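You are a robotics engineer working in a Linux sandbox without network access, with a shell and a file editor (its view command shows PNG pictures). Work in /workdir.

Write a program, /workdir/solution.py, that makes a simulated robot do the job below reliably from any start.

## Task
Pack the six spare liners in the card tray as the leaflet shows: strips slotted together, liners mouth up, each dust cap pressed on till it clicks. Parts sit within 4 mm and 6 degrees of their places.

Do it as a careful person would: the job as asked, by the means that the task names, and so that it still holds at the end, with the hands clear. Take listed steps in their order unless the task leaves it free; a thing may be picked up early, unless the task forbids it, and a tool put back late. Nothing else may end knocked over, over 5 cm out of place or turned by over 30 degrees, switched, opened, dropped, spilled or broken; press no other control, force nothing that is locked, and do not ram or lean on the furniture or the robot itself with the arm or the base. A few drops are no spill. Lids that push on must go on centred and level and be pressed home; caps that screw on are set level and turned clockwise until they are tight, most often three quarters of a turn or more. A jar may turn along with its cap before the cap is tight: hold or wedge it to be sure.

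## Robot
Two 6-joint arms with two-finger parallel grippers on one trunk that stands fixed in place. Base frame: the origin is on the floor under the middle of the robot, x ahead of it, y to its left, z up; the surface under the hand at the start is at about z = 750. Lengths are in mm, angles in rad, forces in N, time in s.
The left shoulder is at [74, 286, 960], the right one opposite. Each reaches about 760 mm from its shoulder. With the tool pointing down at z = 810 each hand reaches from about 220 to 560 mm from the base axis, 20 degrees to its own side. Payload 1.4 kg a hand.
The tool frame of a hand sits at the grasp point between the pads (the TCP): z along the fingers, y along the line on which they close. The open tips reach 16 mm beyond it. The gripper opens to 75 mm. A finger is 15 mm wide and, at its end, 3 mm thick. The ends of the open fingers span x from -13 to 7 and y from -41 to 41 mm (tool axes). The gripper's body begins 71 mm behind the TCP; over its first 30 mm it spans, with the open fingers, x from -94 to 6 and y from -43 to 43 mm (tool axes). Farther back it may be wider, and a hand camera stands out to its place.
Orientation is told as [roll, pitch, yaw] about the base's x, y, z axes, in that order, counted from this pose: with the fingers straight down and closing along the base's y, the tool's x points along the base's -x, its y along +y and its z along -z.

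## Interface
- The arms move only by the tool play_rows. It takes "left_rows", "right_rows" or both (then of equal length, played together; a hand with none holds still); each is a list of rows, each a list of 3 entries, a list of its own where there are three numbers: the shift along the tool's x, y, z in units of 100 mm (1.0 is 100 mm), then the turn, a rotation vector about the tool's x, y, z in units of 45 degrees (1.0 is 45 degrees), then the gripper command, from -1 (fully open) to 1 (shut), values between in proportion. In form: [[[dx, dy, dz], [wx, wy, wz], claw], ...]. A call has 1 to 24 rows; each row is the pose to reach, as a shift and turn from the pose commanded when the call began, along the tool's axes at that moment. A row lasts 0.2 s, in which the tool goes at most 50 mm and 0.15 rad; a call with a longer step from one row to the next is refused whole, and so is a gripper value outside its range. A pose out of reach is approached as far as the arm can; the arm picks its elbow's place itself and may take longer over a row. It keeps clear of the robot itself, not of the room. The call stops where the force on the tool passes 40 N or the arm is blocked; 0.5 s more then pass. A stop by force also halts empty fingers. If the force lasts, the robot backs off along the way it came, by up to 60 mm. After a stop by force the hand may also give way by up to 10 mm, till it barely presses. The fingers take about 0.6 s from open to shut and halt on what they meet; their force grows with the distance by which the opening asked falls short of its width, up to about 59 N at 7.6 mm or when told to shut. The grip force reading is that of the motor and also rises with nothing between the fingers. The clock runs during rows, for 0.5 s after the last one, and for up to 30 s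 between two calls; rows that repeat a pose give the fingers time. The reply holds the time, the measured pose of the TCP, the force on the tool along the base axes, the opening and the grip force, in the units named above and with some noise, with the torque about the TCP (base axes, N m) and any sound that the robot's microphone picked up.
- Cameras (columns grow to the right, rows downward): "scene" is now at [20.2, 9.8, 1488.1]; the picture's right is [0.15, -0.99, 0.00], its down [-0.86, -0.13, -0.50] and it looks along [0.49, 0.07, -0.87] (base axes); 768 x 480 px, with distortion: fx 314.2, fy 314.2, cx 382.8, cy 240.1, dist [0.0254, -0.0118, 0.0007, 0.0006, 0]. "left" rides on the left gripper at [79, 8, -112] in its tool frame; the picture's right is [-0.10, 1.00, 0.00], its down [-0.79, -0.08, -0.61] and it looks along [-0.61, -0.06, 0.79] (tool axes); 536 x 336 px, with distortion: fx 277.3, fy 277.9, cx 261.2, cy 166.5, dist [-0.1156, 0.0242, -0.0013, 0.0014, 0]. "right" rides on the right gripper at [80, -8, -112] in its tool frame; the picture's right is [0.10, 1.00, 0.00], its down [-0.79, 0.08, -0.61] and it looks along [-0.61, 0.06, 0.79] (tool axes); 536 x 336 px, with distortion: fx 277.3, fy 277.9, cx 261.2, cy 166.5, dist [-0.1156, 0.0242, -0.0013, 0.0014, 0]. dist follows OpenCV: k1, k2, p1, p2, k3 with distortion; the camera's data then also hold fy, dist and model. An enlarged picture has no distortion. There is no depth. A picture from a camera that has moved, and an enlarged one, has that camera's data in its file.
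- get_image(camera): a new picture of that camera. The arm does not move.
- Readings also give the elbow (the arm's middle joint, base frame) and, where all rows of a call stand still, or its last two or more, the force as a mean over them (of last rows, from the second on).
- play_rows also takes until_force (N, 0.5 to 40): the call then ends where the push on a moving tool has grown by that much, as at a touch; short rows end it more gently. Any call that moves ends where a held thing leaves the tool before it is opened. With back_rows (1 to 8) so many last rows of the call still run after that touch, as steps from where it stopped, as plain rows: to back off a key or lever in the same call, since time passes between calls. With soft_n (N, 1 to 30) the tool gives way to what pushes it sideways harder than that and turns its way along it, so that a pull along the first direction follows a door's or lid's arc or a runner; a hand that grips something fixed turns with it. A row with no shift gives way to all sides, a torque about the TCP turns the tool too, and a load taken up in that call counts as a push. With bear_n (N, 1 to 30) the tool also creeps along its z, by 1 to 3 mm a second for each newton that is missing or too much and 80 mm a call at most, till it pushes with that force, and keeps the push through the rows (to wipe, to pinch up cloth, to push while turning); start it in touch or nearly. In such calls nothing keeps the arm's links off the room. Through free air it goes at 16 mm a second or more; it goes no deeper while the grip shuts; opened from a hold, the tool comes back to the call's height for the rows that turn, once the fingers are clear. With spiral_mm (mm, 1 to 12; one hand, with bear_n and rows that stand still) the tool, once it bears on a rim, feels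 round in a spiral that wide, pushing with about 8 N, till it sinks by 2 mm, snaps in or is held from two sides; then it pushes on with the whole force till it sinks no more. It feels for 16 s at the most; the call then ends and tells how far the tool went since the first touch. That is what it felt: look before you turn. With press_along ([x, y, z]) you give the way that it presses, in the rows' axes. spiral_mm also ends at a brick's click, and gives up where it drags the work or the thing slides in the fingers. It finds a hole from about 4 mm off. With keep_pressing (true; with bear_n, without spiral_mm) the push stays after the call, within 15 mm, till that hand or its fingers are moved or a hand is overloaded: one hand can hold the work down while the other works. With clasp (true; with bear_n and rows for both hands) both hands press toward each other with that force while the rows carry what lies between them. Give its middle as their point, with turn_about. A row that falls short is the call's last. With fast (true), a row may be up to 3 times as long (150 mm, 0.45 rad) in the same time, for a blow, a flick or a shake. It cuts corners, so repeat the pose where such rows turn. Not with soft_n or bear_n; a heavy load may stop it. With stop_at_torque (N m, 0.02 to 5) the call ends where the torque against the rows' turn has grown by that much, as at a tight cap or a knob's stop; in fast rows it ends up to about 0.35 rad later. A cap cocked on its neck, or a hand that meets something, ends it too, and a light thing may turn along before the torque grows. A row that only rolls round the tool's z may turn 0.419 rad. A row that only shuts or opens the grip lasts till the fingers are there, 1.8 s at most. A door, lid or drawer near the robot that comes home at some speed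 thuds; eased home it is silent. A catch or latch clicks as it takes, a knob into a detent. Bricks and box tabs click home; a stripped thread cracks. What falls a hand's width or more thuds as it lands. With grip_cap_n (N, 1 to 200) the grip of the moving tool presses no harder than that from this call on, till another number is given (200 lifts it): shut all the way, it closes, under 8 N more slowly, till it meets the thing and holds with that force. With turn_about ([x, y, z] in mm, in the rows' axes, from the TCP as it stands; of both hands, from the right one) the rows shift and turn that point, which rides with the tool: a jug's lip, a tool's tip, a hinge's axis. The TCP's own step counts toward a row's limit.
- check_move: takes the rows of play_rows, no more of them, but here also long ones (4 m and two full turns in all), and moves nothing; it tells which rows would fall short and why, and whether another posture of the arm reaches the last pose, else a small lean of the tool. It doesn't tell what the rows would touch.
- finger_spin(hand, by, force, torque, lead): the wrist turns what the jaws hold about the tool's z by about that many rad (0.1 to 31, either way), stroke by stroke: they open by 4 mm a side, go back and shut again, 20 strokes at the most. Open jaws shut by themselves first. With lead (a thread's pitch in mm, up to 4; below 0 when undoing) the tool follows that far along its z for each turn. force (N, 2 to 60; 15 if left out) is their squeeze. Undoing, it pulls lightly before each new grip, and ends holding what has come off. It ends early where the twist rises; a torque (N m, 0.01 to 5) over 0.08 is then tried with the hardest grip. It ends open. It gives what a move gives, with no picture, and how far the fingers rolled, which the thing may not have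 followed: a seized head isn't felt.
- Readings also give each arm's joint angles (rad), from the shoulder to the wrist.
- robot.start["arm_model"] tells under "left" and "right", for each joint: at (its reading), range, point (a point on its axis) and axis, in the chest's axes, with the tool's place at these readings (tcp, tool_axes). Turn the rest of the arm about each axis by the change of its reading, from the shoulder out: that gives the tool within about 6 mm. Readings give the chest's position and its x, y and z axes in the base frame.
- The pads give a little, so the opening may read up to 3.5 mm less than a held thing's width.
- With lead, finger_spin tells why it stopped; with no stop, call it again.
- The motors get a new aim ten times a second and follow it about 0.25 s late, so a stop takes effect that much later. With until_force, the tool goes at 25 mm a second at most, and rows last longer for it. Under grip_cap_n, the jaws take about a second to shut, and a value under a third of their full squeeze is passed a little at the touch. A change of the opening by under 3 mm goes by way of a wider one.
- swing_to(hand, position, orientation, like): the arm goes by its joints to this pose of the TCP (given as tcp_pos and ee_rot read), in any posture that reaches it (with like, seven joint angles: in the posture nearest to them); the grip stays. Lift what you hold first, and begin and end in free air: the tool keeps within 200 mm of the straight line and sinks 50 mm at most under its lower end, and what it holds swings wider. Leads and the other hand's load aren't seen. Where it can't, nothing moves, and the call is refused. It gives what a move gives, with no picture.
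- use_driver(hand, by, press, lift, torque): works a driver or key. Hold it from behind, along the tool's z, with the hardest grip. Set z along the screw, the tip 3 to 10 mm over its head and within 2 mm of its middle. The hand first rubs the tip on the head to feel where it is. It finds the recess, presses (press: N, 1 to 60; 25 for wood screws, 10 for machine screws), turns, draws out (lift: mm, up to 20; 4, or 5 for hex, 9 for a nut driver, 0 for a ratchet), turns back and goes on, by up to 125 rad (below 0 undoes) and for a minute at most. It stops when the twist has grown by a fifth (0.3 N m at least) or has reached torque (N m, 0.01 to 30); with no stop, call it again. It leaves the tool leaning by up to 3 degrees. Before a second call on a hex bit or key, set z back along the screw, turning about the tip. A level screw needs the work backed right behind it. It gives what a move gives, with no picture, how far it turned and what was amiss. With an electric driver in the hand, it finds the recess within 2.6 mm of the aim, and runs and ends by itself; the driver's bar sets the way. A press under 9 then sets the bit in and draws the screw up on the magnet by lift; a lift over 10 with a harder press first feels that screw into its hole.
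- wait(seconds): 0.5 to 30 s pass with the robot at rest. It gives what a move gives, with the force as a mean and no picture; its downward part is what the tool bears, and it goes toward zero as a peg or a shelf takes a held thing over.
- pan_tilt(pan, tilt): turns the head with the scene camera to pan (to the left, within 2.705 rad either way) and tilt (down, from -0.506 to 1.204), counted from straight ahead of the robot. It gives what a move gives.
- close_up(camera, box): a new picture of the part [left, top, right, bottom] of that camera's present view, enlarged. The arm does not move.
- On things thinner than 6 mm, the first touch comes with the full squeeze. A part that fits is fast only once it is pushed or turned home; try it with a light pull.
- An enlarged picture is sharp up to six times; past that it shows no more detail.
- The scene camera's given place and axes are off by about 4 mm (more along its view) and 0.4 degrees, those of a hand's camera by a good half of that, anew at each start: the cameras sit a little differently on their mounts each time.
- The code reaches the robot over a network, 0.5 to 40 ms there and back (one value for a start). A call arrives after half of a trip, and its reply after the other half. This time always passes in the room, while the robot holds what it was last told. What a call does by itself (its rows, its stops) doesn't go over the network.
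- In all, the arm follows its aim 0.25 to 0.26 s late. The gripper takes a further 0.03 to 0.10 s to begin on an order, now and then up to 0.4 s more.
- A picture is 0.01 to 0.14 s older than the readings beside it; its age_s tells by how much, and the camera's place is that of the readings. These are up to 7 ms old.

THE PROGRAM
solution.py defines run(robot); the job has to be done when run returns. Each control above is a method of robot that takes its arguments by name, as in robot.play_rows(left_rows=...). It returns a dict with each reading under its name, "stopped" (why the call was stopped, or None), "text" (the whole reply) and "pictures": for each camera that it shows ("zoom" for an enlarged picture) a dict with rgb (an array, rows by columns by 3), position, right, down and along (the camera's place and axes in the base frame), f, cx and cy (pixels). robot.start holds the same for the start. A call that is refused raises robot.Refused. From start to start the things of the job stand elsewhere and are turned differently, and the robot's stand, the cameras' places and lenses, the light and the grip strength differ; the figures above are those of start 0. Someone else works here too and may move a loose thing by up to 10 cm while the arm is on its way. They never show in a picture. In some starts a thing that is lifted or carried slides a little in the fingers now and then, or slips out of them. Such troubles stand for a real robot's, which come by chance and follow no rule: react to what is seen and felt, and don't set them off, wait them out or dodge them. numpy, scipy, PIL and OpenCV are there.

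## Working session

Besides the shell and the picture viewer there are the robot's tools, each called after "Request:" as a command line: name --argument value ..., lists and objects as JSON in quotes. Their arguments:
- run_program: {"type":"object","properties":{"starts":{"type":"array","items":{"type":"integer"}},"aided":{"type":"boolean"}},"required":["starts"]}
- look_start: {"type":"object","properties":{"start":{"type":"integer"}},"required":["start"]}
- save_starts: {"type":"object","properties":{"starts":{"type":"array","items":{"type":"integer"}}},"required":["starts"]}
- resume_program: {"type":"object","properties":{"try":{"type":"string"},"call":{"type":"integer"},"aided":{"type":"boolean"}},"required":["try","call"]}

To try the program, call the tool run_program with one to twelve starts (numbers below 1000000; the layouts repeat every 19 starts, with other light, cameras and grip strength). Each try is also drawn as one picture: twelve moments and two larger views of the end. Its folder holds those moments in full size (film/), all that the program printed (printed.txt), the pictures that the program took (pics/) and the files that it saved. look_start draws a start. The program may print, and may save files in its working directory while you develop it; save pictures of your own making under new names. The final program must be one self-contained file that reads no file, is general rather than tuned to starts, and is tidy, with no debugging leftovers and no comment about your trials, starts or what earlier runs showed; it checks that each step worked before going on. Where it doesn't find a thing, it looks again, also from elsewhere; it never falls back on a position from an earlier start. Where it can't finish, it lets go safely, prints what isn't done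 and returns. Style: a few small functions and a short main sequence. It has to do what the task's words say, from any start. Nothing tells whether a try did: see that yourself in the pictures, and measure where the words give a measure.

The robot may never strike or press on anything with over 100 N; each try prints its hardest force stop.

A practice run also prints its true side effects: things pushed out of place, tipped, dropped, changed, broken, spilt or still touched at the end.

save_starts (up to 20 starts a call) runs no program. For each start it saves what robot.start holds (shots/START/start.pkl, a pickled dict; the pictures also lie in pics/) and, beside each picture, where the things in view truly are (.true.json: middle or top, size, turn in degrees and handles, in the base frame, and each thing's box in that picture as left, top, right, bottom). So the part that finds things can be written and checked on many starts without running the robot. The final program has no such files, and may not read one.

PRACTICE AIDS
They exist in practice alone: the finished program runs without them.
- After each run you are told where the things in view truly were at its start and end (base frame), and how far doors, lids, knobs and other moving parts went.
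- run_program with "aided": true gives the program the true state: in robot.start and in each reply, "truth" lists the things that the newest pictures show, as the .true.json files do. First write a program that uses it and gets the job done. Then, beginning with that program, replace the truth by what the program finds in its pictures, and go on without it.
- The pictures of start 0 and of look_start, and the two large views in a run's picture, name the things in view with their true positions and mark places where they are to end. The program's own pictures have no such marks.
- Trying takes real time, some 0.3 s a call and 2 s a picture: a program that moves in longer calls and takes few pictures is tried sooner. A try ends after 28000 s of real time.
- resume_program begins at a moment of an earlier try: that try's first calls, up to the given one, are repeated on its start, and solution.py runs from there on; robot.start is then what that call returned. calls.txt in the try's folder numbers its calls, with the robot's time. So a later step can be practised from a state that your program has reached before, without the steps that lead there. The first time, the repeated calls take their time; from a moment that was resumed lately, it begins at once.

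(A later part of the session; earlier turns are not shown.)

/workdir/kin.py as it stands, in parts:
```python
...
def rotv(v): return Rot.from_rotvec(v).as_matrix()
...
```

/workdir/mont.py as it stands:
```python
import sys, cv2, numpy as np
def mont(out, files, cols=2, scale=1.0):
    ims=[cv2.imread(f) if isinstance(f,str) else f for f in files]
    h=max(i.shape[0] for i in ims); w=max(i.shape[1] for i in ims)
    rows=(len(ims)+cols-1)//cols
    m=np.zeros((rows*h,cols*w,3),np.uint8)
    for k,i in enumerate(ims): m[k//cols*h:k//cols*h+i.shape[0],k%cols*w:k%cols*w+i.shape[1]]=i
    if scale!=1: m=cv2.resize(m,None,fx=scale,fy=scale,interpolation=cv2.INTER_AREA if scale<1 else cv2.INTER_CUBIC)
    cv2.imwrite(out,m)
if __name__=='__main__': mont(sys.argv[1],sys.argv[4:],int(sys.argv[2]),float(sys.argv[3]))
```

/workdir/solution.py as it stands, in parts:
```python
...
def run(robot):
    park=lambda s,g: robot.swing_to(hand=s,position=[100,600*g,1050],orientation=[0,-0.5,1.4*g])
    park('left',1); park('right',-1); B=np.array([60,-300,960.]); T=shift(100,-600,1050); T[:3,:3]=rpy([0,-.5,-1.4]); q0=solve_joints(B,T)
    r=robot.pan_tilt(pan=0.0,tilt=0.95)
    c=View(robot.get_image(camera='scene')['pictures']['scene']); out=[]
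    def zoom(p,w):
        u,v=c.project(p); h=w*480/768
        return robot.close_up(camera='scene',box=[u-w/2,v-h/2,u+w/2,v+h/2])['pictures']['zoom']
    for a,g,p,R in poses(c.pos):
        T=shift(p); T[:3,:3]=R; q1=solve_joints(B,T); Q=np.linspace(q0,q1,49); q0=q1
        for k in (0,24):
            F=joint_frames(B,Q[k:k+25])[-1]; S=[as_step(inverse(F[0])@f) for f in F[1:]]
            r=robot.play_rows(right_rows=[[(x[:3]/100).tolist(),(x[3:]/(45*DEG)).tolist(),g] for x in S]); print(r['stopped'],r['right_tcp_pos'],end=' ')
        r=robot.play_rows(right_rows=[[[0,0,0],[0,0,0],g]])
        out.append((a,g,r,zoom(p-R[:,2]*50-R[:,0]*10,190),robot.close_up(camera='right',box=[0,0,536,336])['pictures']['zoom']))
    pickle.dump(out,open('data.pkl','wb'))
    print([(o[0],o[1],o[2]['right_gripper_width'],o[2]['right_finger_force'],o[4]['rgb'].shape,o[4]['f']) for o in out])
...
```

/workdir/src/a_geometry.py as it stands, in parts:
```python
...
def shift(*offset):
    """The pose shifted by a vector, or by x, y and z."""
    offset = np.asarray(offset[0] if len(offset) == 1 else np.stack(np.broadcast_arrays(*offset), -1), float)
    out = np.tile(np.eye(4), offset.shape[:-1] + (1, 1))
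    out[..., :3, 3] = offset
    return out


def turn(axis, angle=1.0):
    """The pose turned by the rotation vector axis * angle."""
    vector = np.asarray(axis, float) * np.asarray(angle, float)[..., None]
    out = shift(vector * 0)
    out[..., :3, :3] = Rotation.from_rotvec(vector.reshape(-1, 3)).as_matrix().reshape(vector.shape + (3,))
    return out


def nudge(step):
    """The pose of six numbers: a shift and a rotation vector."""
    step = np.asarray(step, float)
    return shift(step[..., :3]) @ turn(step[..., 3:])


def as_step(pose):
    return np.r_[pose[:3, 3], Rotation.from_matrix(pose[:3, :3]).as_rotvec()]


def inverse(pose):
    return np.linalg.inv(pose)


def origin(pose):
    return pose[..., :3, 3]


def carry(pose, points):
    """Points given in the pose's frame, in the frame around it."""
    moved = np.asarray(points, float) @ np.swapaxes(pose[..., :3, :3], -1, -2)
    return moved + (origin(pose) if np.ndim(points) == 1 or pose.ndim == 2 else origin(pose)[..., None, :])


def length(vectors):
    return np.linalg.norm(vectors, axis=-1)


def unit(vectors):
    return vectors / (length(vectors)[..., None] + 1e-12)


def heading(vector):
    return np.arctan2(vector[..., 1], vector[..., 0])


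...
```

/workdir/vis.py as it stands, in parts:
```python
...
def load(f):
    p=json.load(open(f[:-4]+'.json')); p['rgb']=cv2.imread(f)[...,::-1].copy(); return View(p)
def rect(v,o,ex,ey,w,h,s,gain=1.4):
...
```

View /workdir/v/a.png

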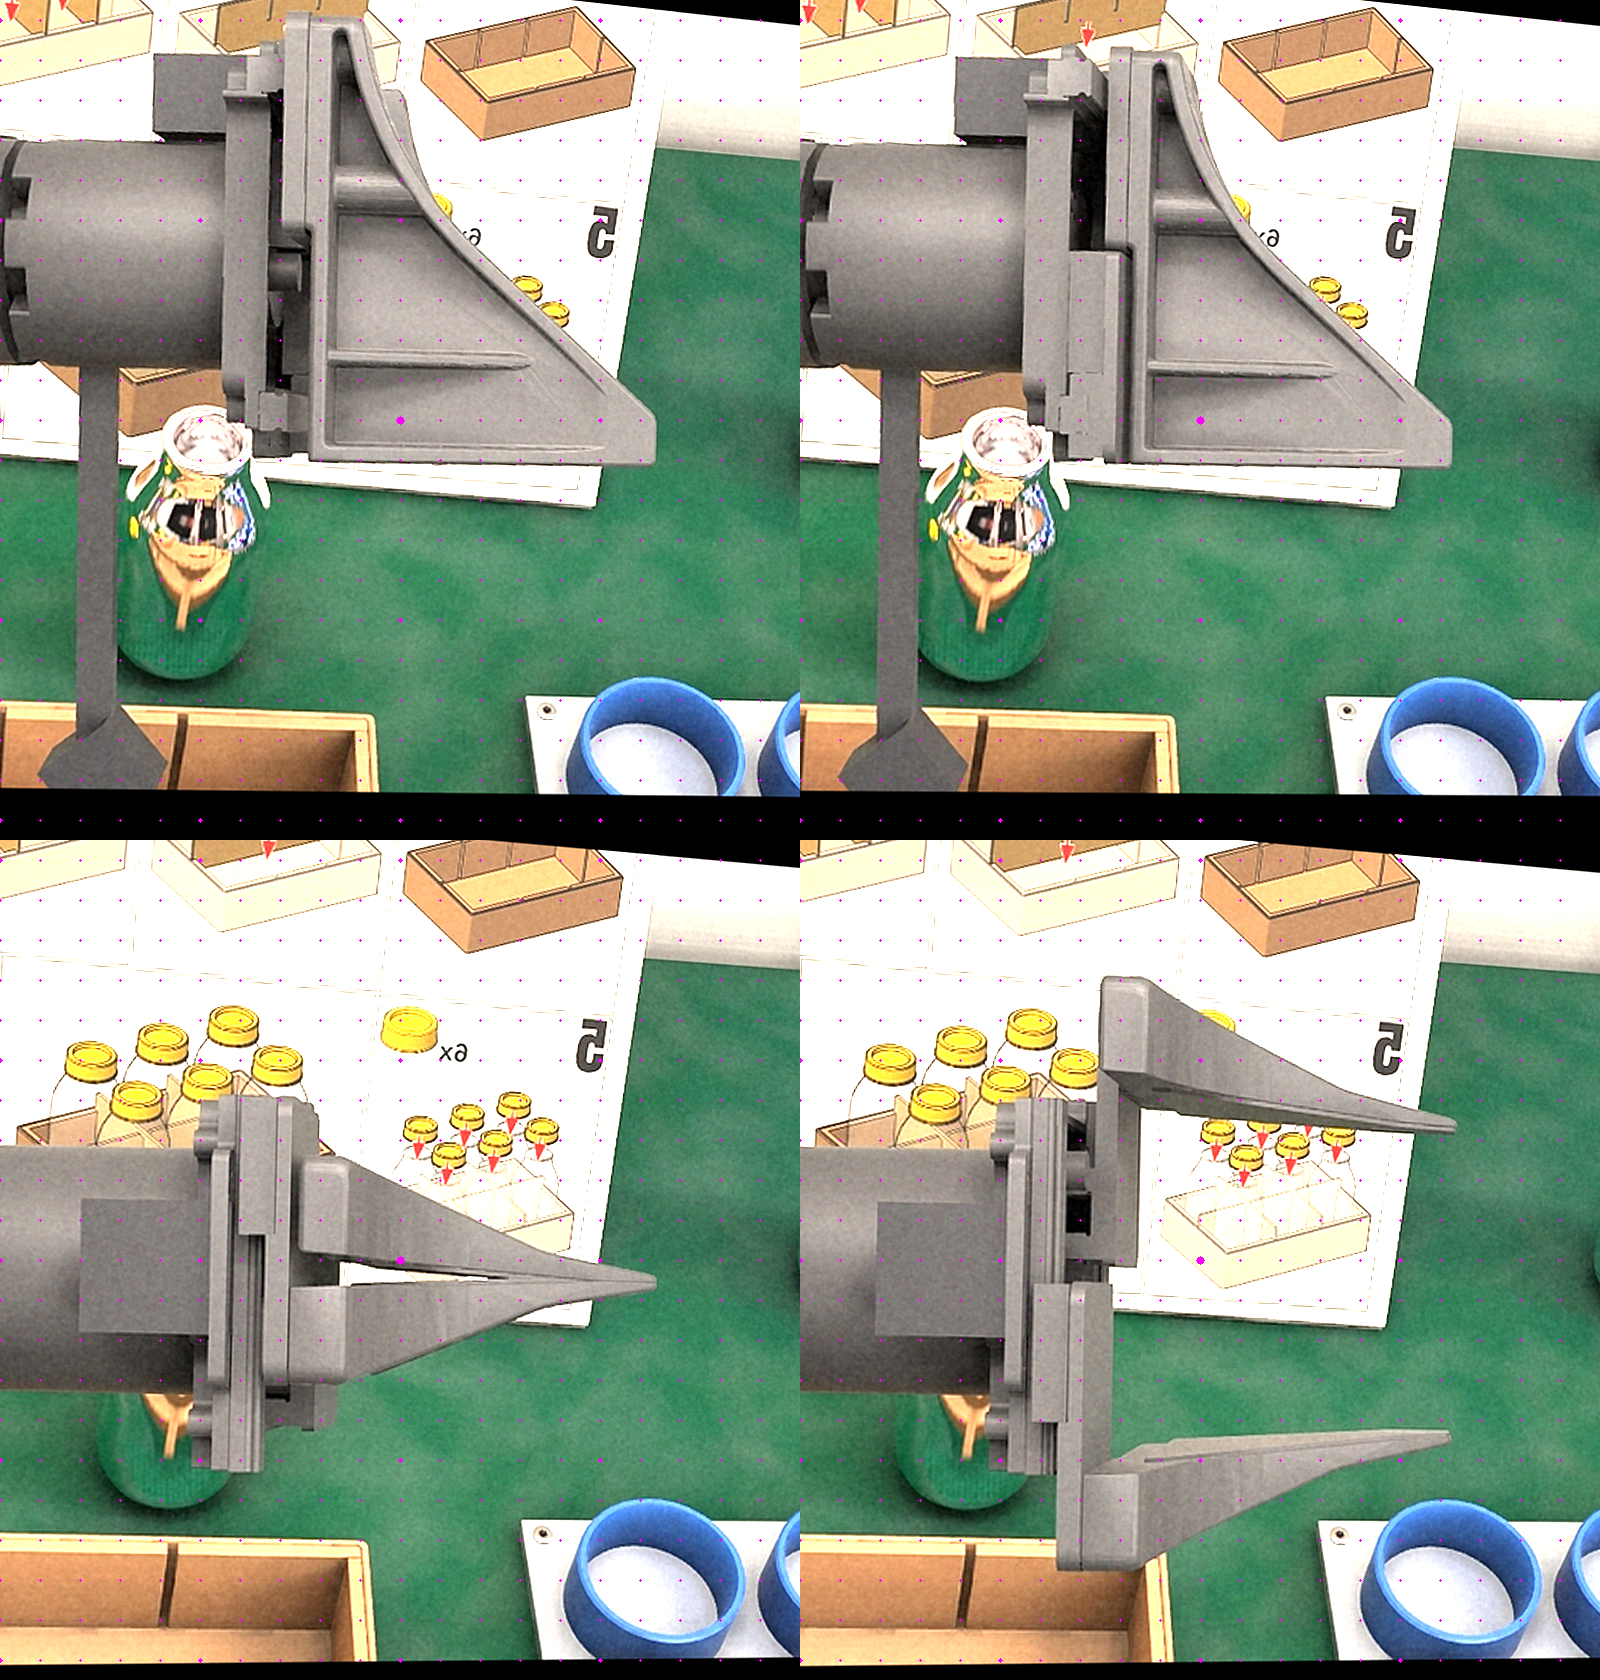

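```bash
cd /workdir
cat > /tmp/a.py <<'E'
import sys; sys.path.insert(0,'/workdir')
from vis import *; from mont import *; import pickle,glob
def z(s,k): return load(sorted(glob.glob(f'runs/00[45]_start{s}/pics/*zoom.png'))[k])
ims=[]
v=z(17,6); c=np.array([504,564,778.5]); ax=np.array([-.035,1,0]); e=np.cross(ax,v.pos-c); e/=np.linalg.norm(e)
ims.append(rect(v,c,ax,e,75,45,5))
v=z(5,6); c=np.array([630,248,805]); ax=np.array([.74*np.cos(.1),.74*np.sin(.1),.67]); e=np.cross(ax,v.pos-c); e/=np.linalg.norm(e)
ims.append(rect(v,c,ax,e,75,45,5))
v=z(2,6); c=np.array([375,225,778.5]); ax=np.array([-1,-.1,0]); e=np.cross(ax,v.pos-c); e/=np.linalg.norm(e)
ims.append(rect(v,c,ax,e,75,45,5))
v=z(12,6); c=np.array([700,255,778.5]); ax=np.array([1,0,0]); e=np.cross(ax,v.pos-c); e/=np.linalg.norm(e)
ims.append(rect(v,c,ax,e,75,45,5))
def fix(v): v.pos+=[.2,.6,6]; v.R=rotv(np.radians([-.3,.1,.2]))@v.R; return v
v=fix(load('runs/003_start0/pics/014_zoom.png'))
ims.append(np.hstack([rect(v,[360,129,875],[0,-1,0],[-1,0,0],25,30,7.5),rect(fix(load('runs/003_start0/pics/018_zoom.png')),[319,-395,765],[0,-1,0],[-1,0,0],25,30,7.5,1.1)]))
v=z(7,6); ims.append(v.rgb[15:465,9:759,::-1])
mont('v/a.png',ims,2)
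E
python3 /tmp/a.py
```

```text
(no output)
```

View /workdir/v/a.png

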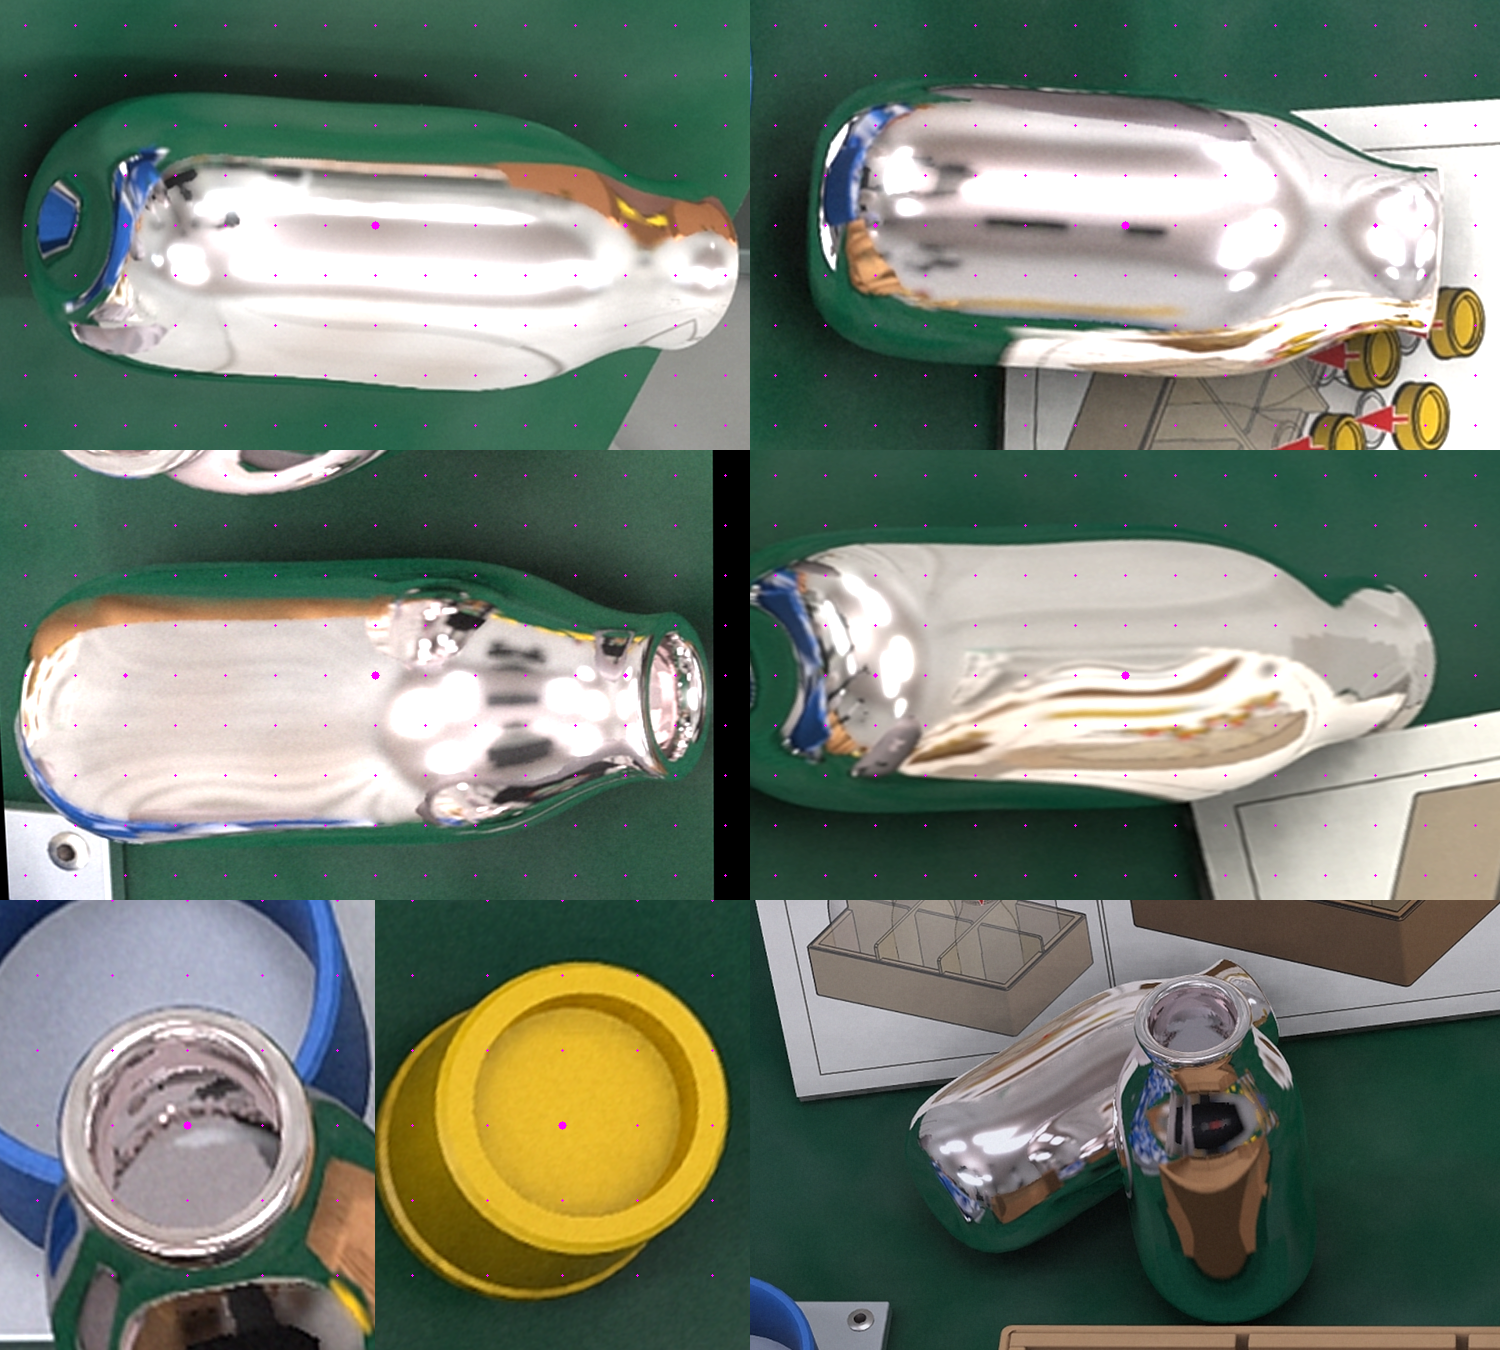

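```bash
cd /workdir
cat > src/b_things.py <<'E'


# ---------------------------------------------------------------- the things and their shapes

LINER_HEIGHT, LINER_RADIUS, LIP_RADIUS = 125.0, 28.5, 16.5
CAP_HEIGHT, CAP_RADIUS = 15.0, 20.0
STRIP_HEIGHT, TRAY_HEIGHT, CARD, CELL = 66.0, 54.0, 3.0, 65.0
PLATE, RING_PITCH = 6.0, 82.0
STRIP_LENGTH = {"long strip": 200.0, "short strip": 135.0}

# Round things as (height, radius) pairs, the others as boxes of (low corner, high corner).
PROFILES = {
    "liner": np.array([(0, 15), (0.6, 18), (2, 21), (3.7, 23.4), (6, 25.5), (9.5, 27.4), (15, 28.5), (78, 28.5),
                       (84, 27.9), (90, 26.5), (98, 23.5), (108, 19), (116, 16), (120, 15.7), (125, 16.5)]),
    "cap": np.array([(0, 20), (15, 19.3)]),
}
BOXES = {
    "tray": [((-104, -71.5, 0), (-96, 71.5, 54)), ((96, -71.5, 0), (104, 71.5, 54)),
             ((-104, -71.5, 0), (104, -63.5, 54)), ((-104, 63.5, 0), (104, 71.5, 54))],
    "long strip": [((-100, -1.5, 0), (100, 1.5, 66))],
    "short strip": [((-67.5, -1.5, 0), (67.5, 1.5, 66))],
    "holder": [((-60, -78, 0), (60, 78, 6)), ((-44, -54, 0), (44, 54, 26))],
    "rack": [((-128, -87, 0), (128, 87, 6)), ((-118, -77, 0), (118, 77, 36))],
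    "leaflet": [((-210, 0, 0), (210, 30, 300))],
    "clutter": [((-600, -300, 0), (600, 0, 300))],
}


class Thing:
    def __init__(self, kind, pose):
        self.kind, self.pose = kind, pose

    def distance(self, points):
        """How far points are from its surface; below zero inside."""
        local = carry(inverse(self.pose), points)
        if self.kind in PROFILES:
            heights, radii = PROFILES[self.kind].T
            sideways = np.hypot(local[..., 0], local[..., 1]) - np.interp(local[..., 2], heights, radii)
            gaps = [np.stack([sideways, np.abs(local[..., 2] - heights[-1] / 2) - heights[-1] / 2], -1)]
        else:
            gaps = [np.maximum(low - local, local - high) for low, high in np.array(BOXES[self.kind])]
        return np.min([length(np.maximum(gap, 0)) + np.minimum(gap.max(-1), 0) for gap in gaps], 0)

    def hides(self, eye, points, margin):
        """Which points it covers as seen from the eye, when grown by the margin."""
        eye, points = carry(inverse(self.pose), eye), carry(inverse(self.pose), points)
        rays = eye - points + 1e-9
        if self.kind in PROFILES:
            heights, radii = PROFILES[self.kind].T
            levels = np.linspace(0, heights[-1], 26)[:, None]
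            share = (levels - points[:, 2]) / rays[:, 2]
            off_axis = length(points[:, :2] + share[..., None] * rays[:, :2])
            return ((share > 0) & (share < 1) & (off_axis < np.interp(levels, heights, radii) + margin)).any(0)
        corners = np.array(BOXES[self.kind]) + [[-margin], [margin]]
        share = (corners[:, :, None] - points) / rays
        return (np.maximum(share.min(1).max(-1), 0) < np.minimum(share.max(1).min(-1), 1)).any(0)


# An outline is a row for each sample of an edge: its point, its direction, and the way to
# its brighter side (zero where either side may be the brighter).

def straight(start, end, bright=(0, 0, 0), step=4.0, trim=2.5):
    start, end = np.asarray(start, float), np.asarray(end, float)
    size, along = length(end - start), unit(end - start)
    points = start + np.linspace(trim, size - trim, max(2, int(size / step)))[:, None] * along
    return np.hstack([points, np.tile(np.r_[along, bright], (len(points), 1))])


def circle(radius, height, bright_outside, count=48, centre=(0, 0, 0)):
    out = carry(turn(Z, np.arange(count) * 2 * np.pi / count), X)
    return np.hstack([out * radius + Z * height + centre, np.cross(Z, out), out * bright_outside])


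def moved_outline(pose, edges):
    return np.hstack([carry(pose, edges[:, :3]), edges[:, 3:6] @ pose[:3, :3].T, edges[:, 6:] @ pose[:3, :3].T])


def tray_outline(eye):
    edges, top = [], Z * TRAY_HEIGHT
    for out, along, inner, half, grooves in ((X, Y, 96, 63.5, [0]), (Y, X, 63.5, 96, [-CELL / 2, CELL / 2])):
        for side in (out, -out):
            wall, face = side * inner, side * (inner + 8)
            if eye @ side < inner + 8:
                rim = face - side * 0.3 + Z * (TRAY_HEIGHT - 0.3)
                edges.append(straight(rim - along * (half + 6), rim + along * (half + 6), -side))
            else:
                edges.append(straight(face - along * (half + 6) + Z / 2, face + along * (half + 6) + Z / 2, Z))
            stops = [-half, *grooves, half]
            inside_seen = eye @ side < inner - 10
            for a, b in zip(stops, stops[1:]):
                edges.append(straight(wall + along * a + top, wall + along * b + top, side * inside_seen, trim=4))
            for at, way in itertools.product(grooves if inside_seen else [], (along, -along)):
                foot = wall + along * at + way * 1.9
                edges.append(straight(foot + Z * 6, foot + top, way))
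    return np.vstack(edges)


def strip_outline(kind, eye):
    half, top = STRIP_LENGTH[kind] / 2, Z * STRIP_HEIGHT
    near = Y * np.sign(eye[1]) * CARD / 2
    spans = [(-half, -37), (-28, 28), (37, half)] if kind == "long strip" else [(-half, half)]
    edges = [straight(X * a + face + top, X * b + face + top, -face, 3.0, 4) for a, b in spans for face in (near, -near)]
    for end in (X * half, -X * half):
        for face in (near, -near) if eye @ unit(end) > half else (near,):
            edges.append(straight(end + face, end + face + top, step=3.0, trim=4))
    if abs(eye[1]) > CARD:
        edges.append(straight(near - X * half, near + X * half, step=3.0, trim=4))
    return np.vstack(edges)


HOLDER_SLOTS = [("short strip", shift(0, -45, PLATE)), ("short strip", shift(0, 0, PLATE)),
                ("long strip", shift(0, 45, PLATE))]
RINGS = np.array([(x * RING_PITCH, y * RING_PITCH / 2, 0) for x in (-1, 0, 1) for y in (-1, 1)])


def holder_outline(eye):
    """The three strips as they stand in their holder."""
    edges = np.vstack([moved_outline(at, strip_outline(kind, eye - origin(at))) for kind, at in HOLDER_SLOTS])
    return edges[~np.any([Thing(kind, at).hides(eye, edges[:, :3], -0.3) for kind, at in HOLDER_SLOTS], 0)]


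def rack_outline(eye):
    return np.vstack([circle(radius, 36, 0, 24, centre) for centre in RINGS for radius in (32, 36)])


def cap_outline(eye):
    foot, inner = circle(CAP_RADIUS, 0.4, -1), circle(14.7, CAP_HEIGHT, 1)
    facing = foot[:, :2] @ unit(eye[:2])
    return np.vstack([circle(19.2, CAP_HEIGHT - 0.2, -1), foot[facing > 6], inner[facing < -6]])


def lip_outline(eye):
    return circle(LIP_RADIUS, LINER_HEIGHT - 1, 0, 72)


OUTLINES = {"tray": tray_outline, "holder": holder_outline, "rack": rack_outline, "cap": cap_outline,
            "liner": lip_outline, "long strip": lambda eye: strip_outline("long strip", eye),
            "short strip": lambda eye: strip_outline("short strip", eye)}
E
cat > src/c_vision.py <<'E'


# ---------------------------------------------------------------- pictures

EDGE_BINS = 16


class View:
    """A picture with the pose and the lens of its camera."""

    def __init__(self, picture, pose):
        self.rgb, self.pose, self.eye = picture["rgb"], pose, origin(pose)
        self.focal = np.array([picture["f"], picture.get("fy", picture["f"])])
        self.centre = np.array([picture["cx"], picture["cy"]])
        self.dist = np.array(picture.get("dist", np.zeros(5)), float)
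        self.smooth = cv2.GaussianBlur(self.rgb.astype(np.float32), (0, 0), 1.0)
        self.blind = np.zeros(self.rgb.shape[:2], np.uint8)
        self._edge_maps = None

    def project(self, points):
        local = (np.asarray(points, float) - self.eye) @ self.pose[:3, :3]
        depth = np.maximum(local[..., 2], 1.0)
        x, y = local[..., 0] / depth, local[..., 1] / depth
        k1, k2, p1, p2, k3 = self.dist
        r = np.minimum(x * x + y * y, 4.0)
        gain = 1 + r * (k1 + r * (k2 + r * k3))
        bent = [x * gain + 2 * p1 * x * y + p2 * (r + 2 * x * x), y * gain + 2 * p2 * x * y + p1 * (r + 2 * y * y)]
        return np.stack(bent, -1) * self.focal + self.centre

    def on_plane(self, pixels, height):
        """Where the rays of pixels meet a level plane."""
        flat = ((np.asarray(pixels, float) - self.centre) / self.focal).reshape(-1, 1, 2)
        flat = cv2.undistortPoints(flat, np.eye(3), self.dist)[:, 0]
        rays = np.c_[flat, np.ones(len(flat))] @ self.pose[:3, :3].T
        return (self.eye + rays * (height - self.eye[2]) / rays[:, 2:]).reshape(np.shape(pixels)[:-1] + (3,))

    def shows(self, points):
        return sample(1 - self.blind, self.project(points)) > 0

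    def colour(self, name):
        """The mask of one of the colours that the things have."""
        r, g, b = np.moveaxis(self.smooth + 6, -1, 0)
        tests = {"green": lambda: (g > 1.16 * r) & (g > 0.93 * b),
                 "blue": lambda: (b > 1.5 * r) & (b > 1.2 * g),
                 "yellow": lambda: (g > 2.1 * b) & (r > g) & (r > 50),
                 "brown": lambda: (r > 1.12 * g) & (r > 1.35 * b) & (g < 2.1 * b),
                 "grey": lambda: (np.maximum(r, b) < 1.3 * g) & (g < 1.16 * r) & (g < 1.3 * b)}
        return tests[name]().astype(np.float32)

    def edge_maps(self):
        """For each direction of brightening, every pixel's distance to the nearest such edge."""
        if self._edge_maps is None:
            level = np.log(self.smooth + 30)
            dx, dy = cv2.Sobel(level, -1, 1, 0), cv2.Sobel(level, -1, 0, 1)
            best = (dx * dx + dy * dy).argmax(-1)[..., None]
            gx, gy = (np.take_along_axis(d, best, -1)[..., 0] for d in (dx, dy))
            sign = np.where(gx * dx[..., 0] + gy * dy[..., 0] < 0, -1000, 1000)
            floor = max(70, 2200 * np.median(np.hypot(gx, gy)))
            edge = cv2.Canny((gx * sign).astype(np.int16), (gy * sign).astype(np.int16), floor, 1.8 * floor, L2gradient=True)
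            bins = np.arctan2(gy * sign, gx * sign) * EDGE_BINS / (2 * np.pi)
            self._edge_maps = np.empty((EDGE_BINS,) + edge.shape, np.uint8)
            for i in range(EDGE_BINS):
                other = (edge == 0) | (np.abs((bins - i + EDGE_BINS / 2) % EDGE_BINS - EDGE_BINS / 2) > 1)
                self._edge_maps[i] = np.minimum(cv2.distanceTransform(other.astype(np.uint8), cv2.DIST_L2, 3) * 4, 255)
        return self._edge_maps

    def edge_gaps(self, pixels, normals, signed):
        """The distance from each pixel to an edge that runs the expected way."""
        maps = self.edge_maps()
        u = np.clip(pixels[..., 0] + 0.5, 0, maps.shape[2] - 1).astype(int)
        v = np.clip(pixels[..., 1] + 0.5, 0, maps.shape[1] - 1).astype(int)
        bins = np.round(heading(normals) * EDGE_BINS / (2 * np.pi)).astype(int)
        opposite = bins + np.where(signed, 0, EDGE_BINS // 2)
        return np.minimum(maps[bins % EDGE_BINS, v, u], maps[opposite % EDGE_BINS, v, u]) / 4

    def edge_offsets(self, pixels, normals, signed, reach):
        """How far along each normal the edge truly lies, and whether there is one."""
        steps = np.arange(-reach - 0.5, reach + 0.6, 0.125)
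        profile = sample(self.smooth, pixels[:, None] + steps[:, None] * normals[:, None])
        slope, steps = profile[:, 8:] - profile[:, :-8], steps[4:-4]
        strength = length(slope) * ((slope[..., 0] > 0) | ~signed[:, None]) / (profile.mean((1, 2)) + 30)[:, None]
        strength = cv2.GaussianBlur(strength, (0, 1), 3, borderType=cv2.BORDER_REPLICATE)
        peaks = strength[:, 1:-1] * (strength[:, 1:-1] >= np.maximum(strength[:, 2:], strength[:, :-2]))
        best = (peaks * np.exp(-(steps[1:-1] / reach) ** 2)).argmax(1)
        return steps[1:-1][best], peaks[np.arange(len(best)), best] > 0.02


def sample(image, pixels):
    """The image's values at pixels; zero outside of it."""
    flat = np.clip(pixels, -9, 9999).reshape(-1, 2).astype(np.float32)
    padded = np.resize(flat, (len(flat) // 1000 + 1, 1000, 2))
    values = cv2.remap(image, padded, None, cv2.INTER_LINEAR).reshape((-1,) + image.shape[2:])
    return values[:len(flat)].reshape(np.shape(pixels)[:-1] + image.shape[2:])


# ---------------------------------------------------------------- fitting outlines to pictures

def spread(*sigmas):
    """The covariance of a pose from three sigmas in mm and three in degrees."""
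    return np.diag((np.array(sigmas) * [1, 1, 1, DEG, DEG, DEG]) ** 2 + 1e-12)


def transfer(covariance, pose):
    """The covariance of a frame's nudges as nudges of a frame in which the first has this pose."""
    rotation = pose[:3, :3]
    adjoint = np.block([[rotation, np.cross(origin(pose), rotation.T).T], [0 * rotation, rotation]])
    return adjoint @ covariance @ adjoint.T


def visible_outline(view, thing, others=(), outline=None):
    edges = (outline or OUTLINES[thing.kind])(carry(inverse(thing.pose), view.eye))
    points = carry(thing.pose, edges[:, :3])
    seen = view.shows(points)
    for other in others:
        seen &= ~other.hides(view.eye, points, 1.5)
    if thing.kind in ("tray", "holder"):
        seen &= ~thing.hides(view.eye, points, -0.8)
    return edges[seen]


def drawn(view, pose, edges):
    """An outline's pixels, its normals toward the brighter side, and where that side is known."""
    pixels = view.project(carry(pose, edges[:, :3]))
    along, bright = (view.project(carry(pose, edges[:, :3] + 0.2 * edges[:, k:k + 3])) - pixels for k in (3, 6))
    normals = unit(along[..., ::-1] * [1, -1])
    return pixels, normals * np.where((normals * bright).sum(-1) < 0, -1, 1)[..., None], edges[:, 6:].any(1)


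def pixel_slopes(view, pose, points):
    """How the points' pixels move with each of the six nudges of the pose."""
    pixels = view.project(carry(pose @ nudge(np.vstack([np.zeros(6), np.eye(6) * 1e-4])), points))
    return (pixels[1:] - pixels[0]) * 1e4


def rough_fit(view, pose, edges, covariance):
    """Searches the poses that the covariance allows for the one whose outline lies nearest to edges."""
    random = np.random.default_rng(0)
    root = np.linalg.cholesky(covariance)
    edges = edges[::len(edges) // 130 + 1]
    tries, width = random.normal(size=(3000, 6)), 1.0
    tries[0] = 0
    sway = np.median(length(length(np.tensordot(root.T, pixel_slopes(view, pose, edges[:, :3]), 1)).T))
    _, normals, signed = drawn(view, pose, edges)
    while True:
        limit = np.clip(0.4 * sway * width, 2.5, 12)
        pixels = view.project(carry(pose @ nudge(tries @ root.T), edges[:, :3]))
        cost = np.minimum(view.edge_gaps(pixels, normals, signed) / limit, 1).mean(1) + 0.003 * (tries ** 2).sum(1)
        best = tries[np.argsort(cost)[:30]]
        if sway * width < 1.5:
            return pose @ nudge(root @ best[0])
        width *= 0.6
        fresh = random.multivariate_normal(np.zeros(6), np.cov(best.T) / 2 + np.eye(6) * (0.1 * width) ** 2, 900)
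        tries = np.vstack([best, np.repeat(best, 30, 0) + fresh])


class Fit:
    """A thing's pose from a picture, with its information matrix and the share of its outline that was found."""

    def __init__(self, view, thing, covariance, others=(), outline=None):
        self.pose, self.support, self.count, self.information = thing.pose, 0.0, 0, np.zeros((6, 6))
        edges = visible_outline(view, thing, others, outline)
        if len(edges) >= 12:
            self.pose = rough_fit(view, thing.pose, edges, covariance)
            edges = visible_outline(view, Thing(thing.kind, self.pose), others, outline)
        if len(edges) >= 12:
            for reach in (4, 3, 2.5, 2, 2):
                self.refine(view, edges, thing.pose, np.linalg.inv(covariance), reach)

    def refine(self, view, edges, expected, prior, reach):
        pixels, normals, signed = drawn(view, self.pose, edges)
        offsets, found = view.edge_offsets(pixels, normals, signed, reach)
        slopes = (pixel_slopes(view, self.pose, edges[:, :3]) * normals).sum(-1).T
        drift, step = as_step(inverse(expected) @ self.pose), np.zeros(6)
        for _ in range(4):
            weights = found / (1 + ((offsets - slopes @ step) / (0.25 * reach)) ** 2)
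            self.information = slopes.T @ (slopes * weights[:, None])
            step = np.linalg.solve(self.information + prior, slopes.T @ (weights * offsets) - prior @ drift)
        self.pose = self.pose @ nudge(step)
        self.count = int((found & (np.abs(offsets - slopes @ step) < 1.2)).sum())
        self.support = self.count / len(edges)
E
cat > src/d_survey.py <<'E'


# ---------------------------------------------------------------- finding things in a wide view

FLAT = spread(8, 8, 3, 0.3, 0.3, 4)


def camera_pose(picture):
    pose = shift(picture["position"])
    pose[:3, :3] = Rotation.from_matrix(np.array([picture[k] for k in ("right", "down", "along")]).T).as_matrix()
    return pose


def mosaic(tiles):
    """Joins enlarged pictures of one camera into a single picture."""
    focal = min(tile["f"] for tile in tiles)
    spans = [(np.array([[0, 0], tile["rgb"].shape[1::-1]]) - [tile["cx"], tile["cy"]]) * focal / tile["f"] for tile in tiles]
    low, high = np.min(spans, (0, 1)), np.max(spans, (0, 1))
    rgb = np.zeros((int(high[1] - low[1]), int(high[0] - low[0]), 3), np.uint8)
    for tile, span in zip(tiles, spans):
        warp = np.c_[np.eye(2) * focal / tile["f"], span[0] - low]
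        cv2.warpAffine(np.ascontiguousarray(tile["rgb"]), warp, rgb.shape[1::-1], rgb, cv2.INTER_CUBIC, cv2.BORDER_TRANSPARENT)
    return {"rgb": rgb, "f": focal, "cx": -low[0], "cy": -low[1]}


def blobs(mask, least):
    """The pixels of each connected patch of a mask, the largest first."""
    count, labels, stats, _ = cv2.connectedComponentsWithStats(mask.astype(np.uint8))
    large = [i for i in np.argsort(-stats[:, cv2.CC_STAT_AREA]) if i and stats[i, cv2.CC_STAT_AREA] >= least]
    return [np.argwhere(labels == i)[:, ::-1] for i in large]


def opened(mask, size):
    return cv2.morphologyEx(mask, cv2.MORPH_OPEN, cv2.getStructuringElement(cv2.MORPH_ELLIPSE, (size, size)))


def bench_points(height, step):
    """A grid of points over all that the arms can reach."""
    return np.stack(np.meshgrid(np.arange(180, 820, step), np.arange(-620, 740, step), [height], indexing="ij"), -1)[:, :, 0]


def find_fixture(view, kind, colour, height, turns):
    """The best match for a large thing's outline among the places that have its colour."""
    points = bench_points(BENCH + height, 7.0)
    share = cv2.blur(sample(view.colour(colour), view.project(points)), (13, 13))
    places = points[share > 0.4 * share.max()] - Z * height
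    matches = []
    for angle in turns:
        edges = OUTLINES[kind](carry(turn(Z, -angle), view.eye - places.mean(0)))
        poses = shift(places) @ turn(Z, angle)
        cost = np.minimum(view.edge_gaps(*drawn(view, poses, edges[::len(edges) // 60])), 9).mean(1)
        matches += [(cost[i], poses[i]) for i in np.argsort(cost)[:2]]
    matches.sort(key=lambda match: match[0])
    best = max((Fit(view, Thing(kind, pose), FLAT) for _, pose in matches[:4]), key=lambda fit: fit.support)
    return best
E
cat > build.py <<'E'
import glob
s=''.join(open(f).read() for f in sorted(glob.glob('/workdir/src/*.py')))
open('/workdir/prog.py','w').write(s)
E
cat > dev.py <<'E'
import sys,glob,json,pickle,time; sys.path.insert(0,'/workdir')
import prog; from prog import *; from mont import mont
np.set_printoptions(precision=1,suppress=True,linewidth=190)
def pic(f):
    p=json.load(open(f[:-4]+'.json')); p['rgb']=cv2.imread(f)[...,::-1].copy(); return p
def survey_data(s):
    d=glob.glob(f'/workdir/runs/00[45]_start{s}')[0]
    t=[pic(f) for f in sorted(glob.glob(d+'/pics/*zoom.png'))[:6]]
    return View(mosaic(t),camera_pose(t[0])),pickle.load(open(d+'/truth.pkl','rb'))
def draw(im,view,thing,col=(255,0,255),others=(),outline=None,k=1):
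    e=visible_outline(view,thing,others,outline)
    if len(e):
        for u in view.project(carry(thing.pose,e[:,:3])): cv2.circle(im,tuple(((np.clip(u,-999,9999)+.5)*k*16-8).astype(int)),12,col,-1,cv2.LINE_AA,4)
def rect(v,o,ex,ey,w,h,s,gain=1.3):
    A,B=np.meshgrid(np.arange(-w*s,w*s)/s,np.arange(-h*s,h*s)/s)
    im=np.clip(sample(v.rgb,v.project(np.array(o)+A[...,None]*np.array(ex)+B[...,None]*np.array(ey)))[...,::-1]*float(gain),0,255).astype(np.uint8).copy()
    for x in range(-w//10*10,w,10):
        for y in range(-h//10*10,h,10): cv2.circle(im,(int((x+w)*s),int((y+h)*s)),4 if x==y==0 else 2 if x%50==0 and y%50==0 else 0,(255,0,255),-1)
    return im
SURV=(2,4,5,7,9,10,11,12,14,15,17,18)
E
cat > /tmp/a.py <<'E'
from dev import *
ims=[]
for s in SURV:
    v,T=survey_data(s); t0=time.time(); im=v.rgb[...,::-1].copy(); out=[]
    for kind,col,h,turns in (('tray','brown',40,np.arange(0,180,5)),('holder','brown',50,np.arange(-110,-69,5)),('rack','blue',25,np.arange(-110,-69,5))):
        f=find_fixture(v,kind,col,h,turns*DEG); draw(im,v,Thing(kind,f.pose)); out.append(f'{kind} {origin(f.pose)} {heading(f.pose[:3,0])/DEG:.1f} {f.support:.2f}')
        if s==15 and kind=='rack': ims+=[rect(v,origin(f.pose)+Z*h,-Y,-X,150,110,2.6) for h in (6,36)]
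        if s==15 and kind=='holder': ims+=[rect(v,origin(f.pose)+Z*6,-Y,-X,150,110,2.6),np.vstack([rect(v,origin(f.pose)-X*53,-Y,-Z,75,30,5.2)])]
    print(s,[t['centre'][:2] for t in T if 'tray' in t['name']],*out,round(time.time()-t0,1))
mont('v/a.png',ims,2)
E
python3 build.py; PYTHONPATH=/workdir python3 /tmp/a.py
```

```text
Traceback (most recent call last):
  File "/tmp/a.py", line 1, in <module>
    from dev import *
  File "/workdir/dev.py", line 2, in <module>
    import prog; from prog import *; from mont import mont
    ^^^^^^^^^^^
  File "/workdir/prog.py", line 8, in <module>
    import cv2
ModuleNotFoundError: No module named 'cv2'
```

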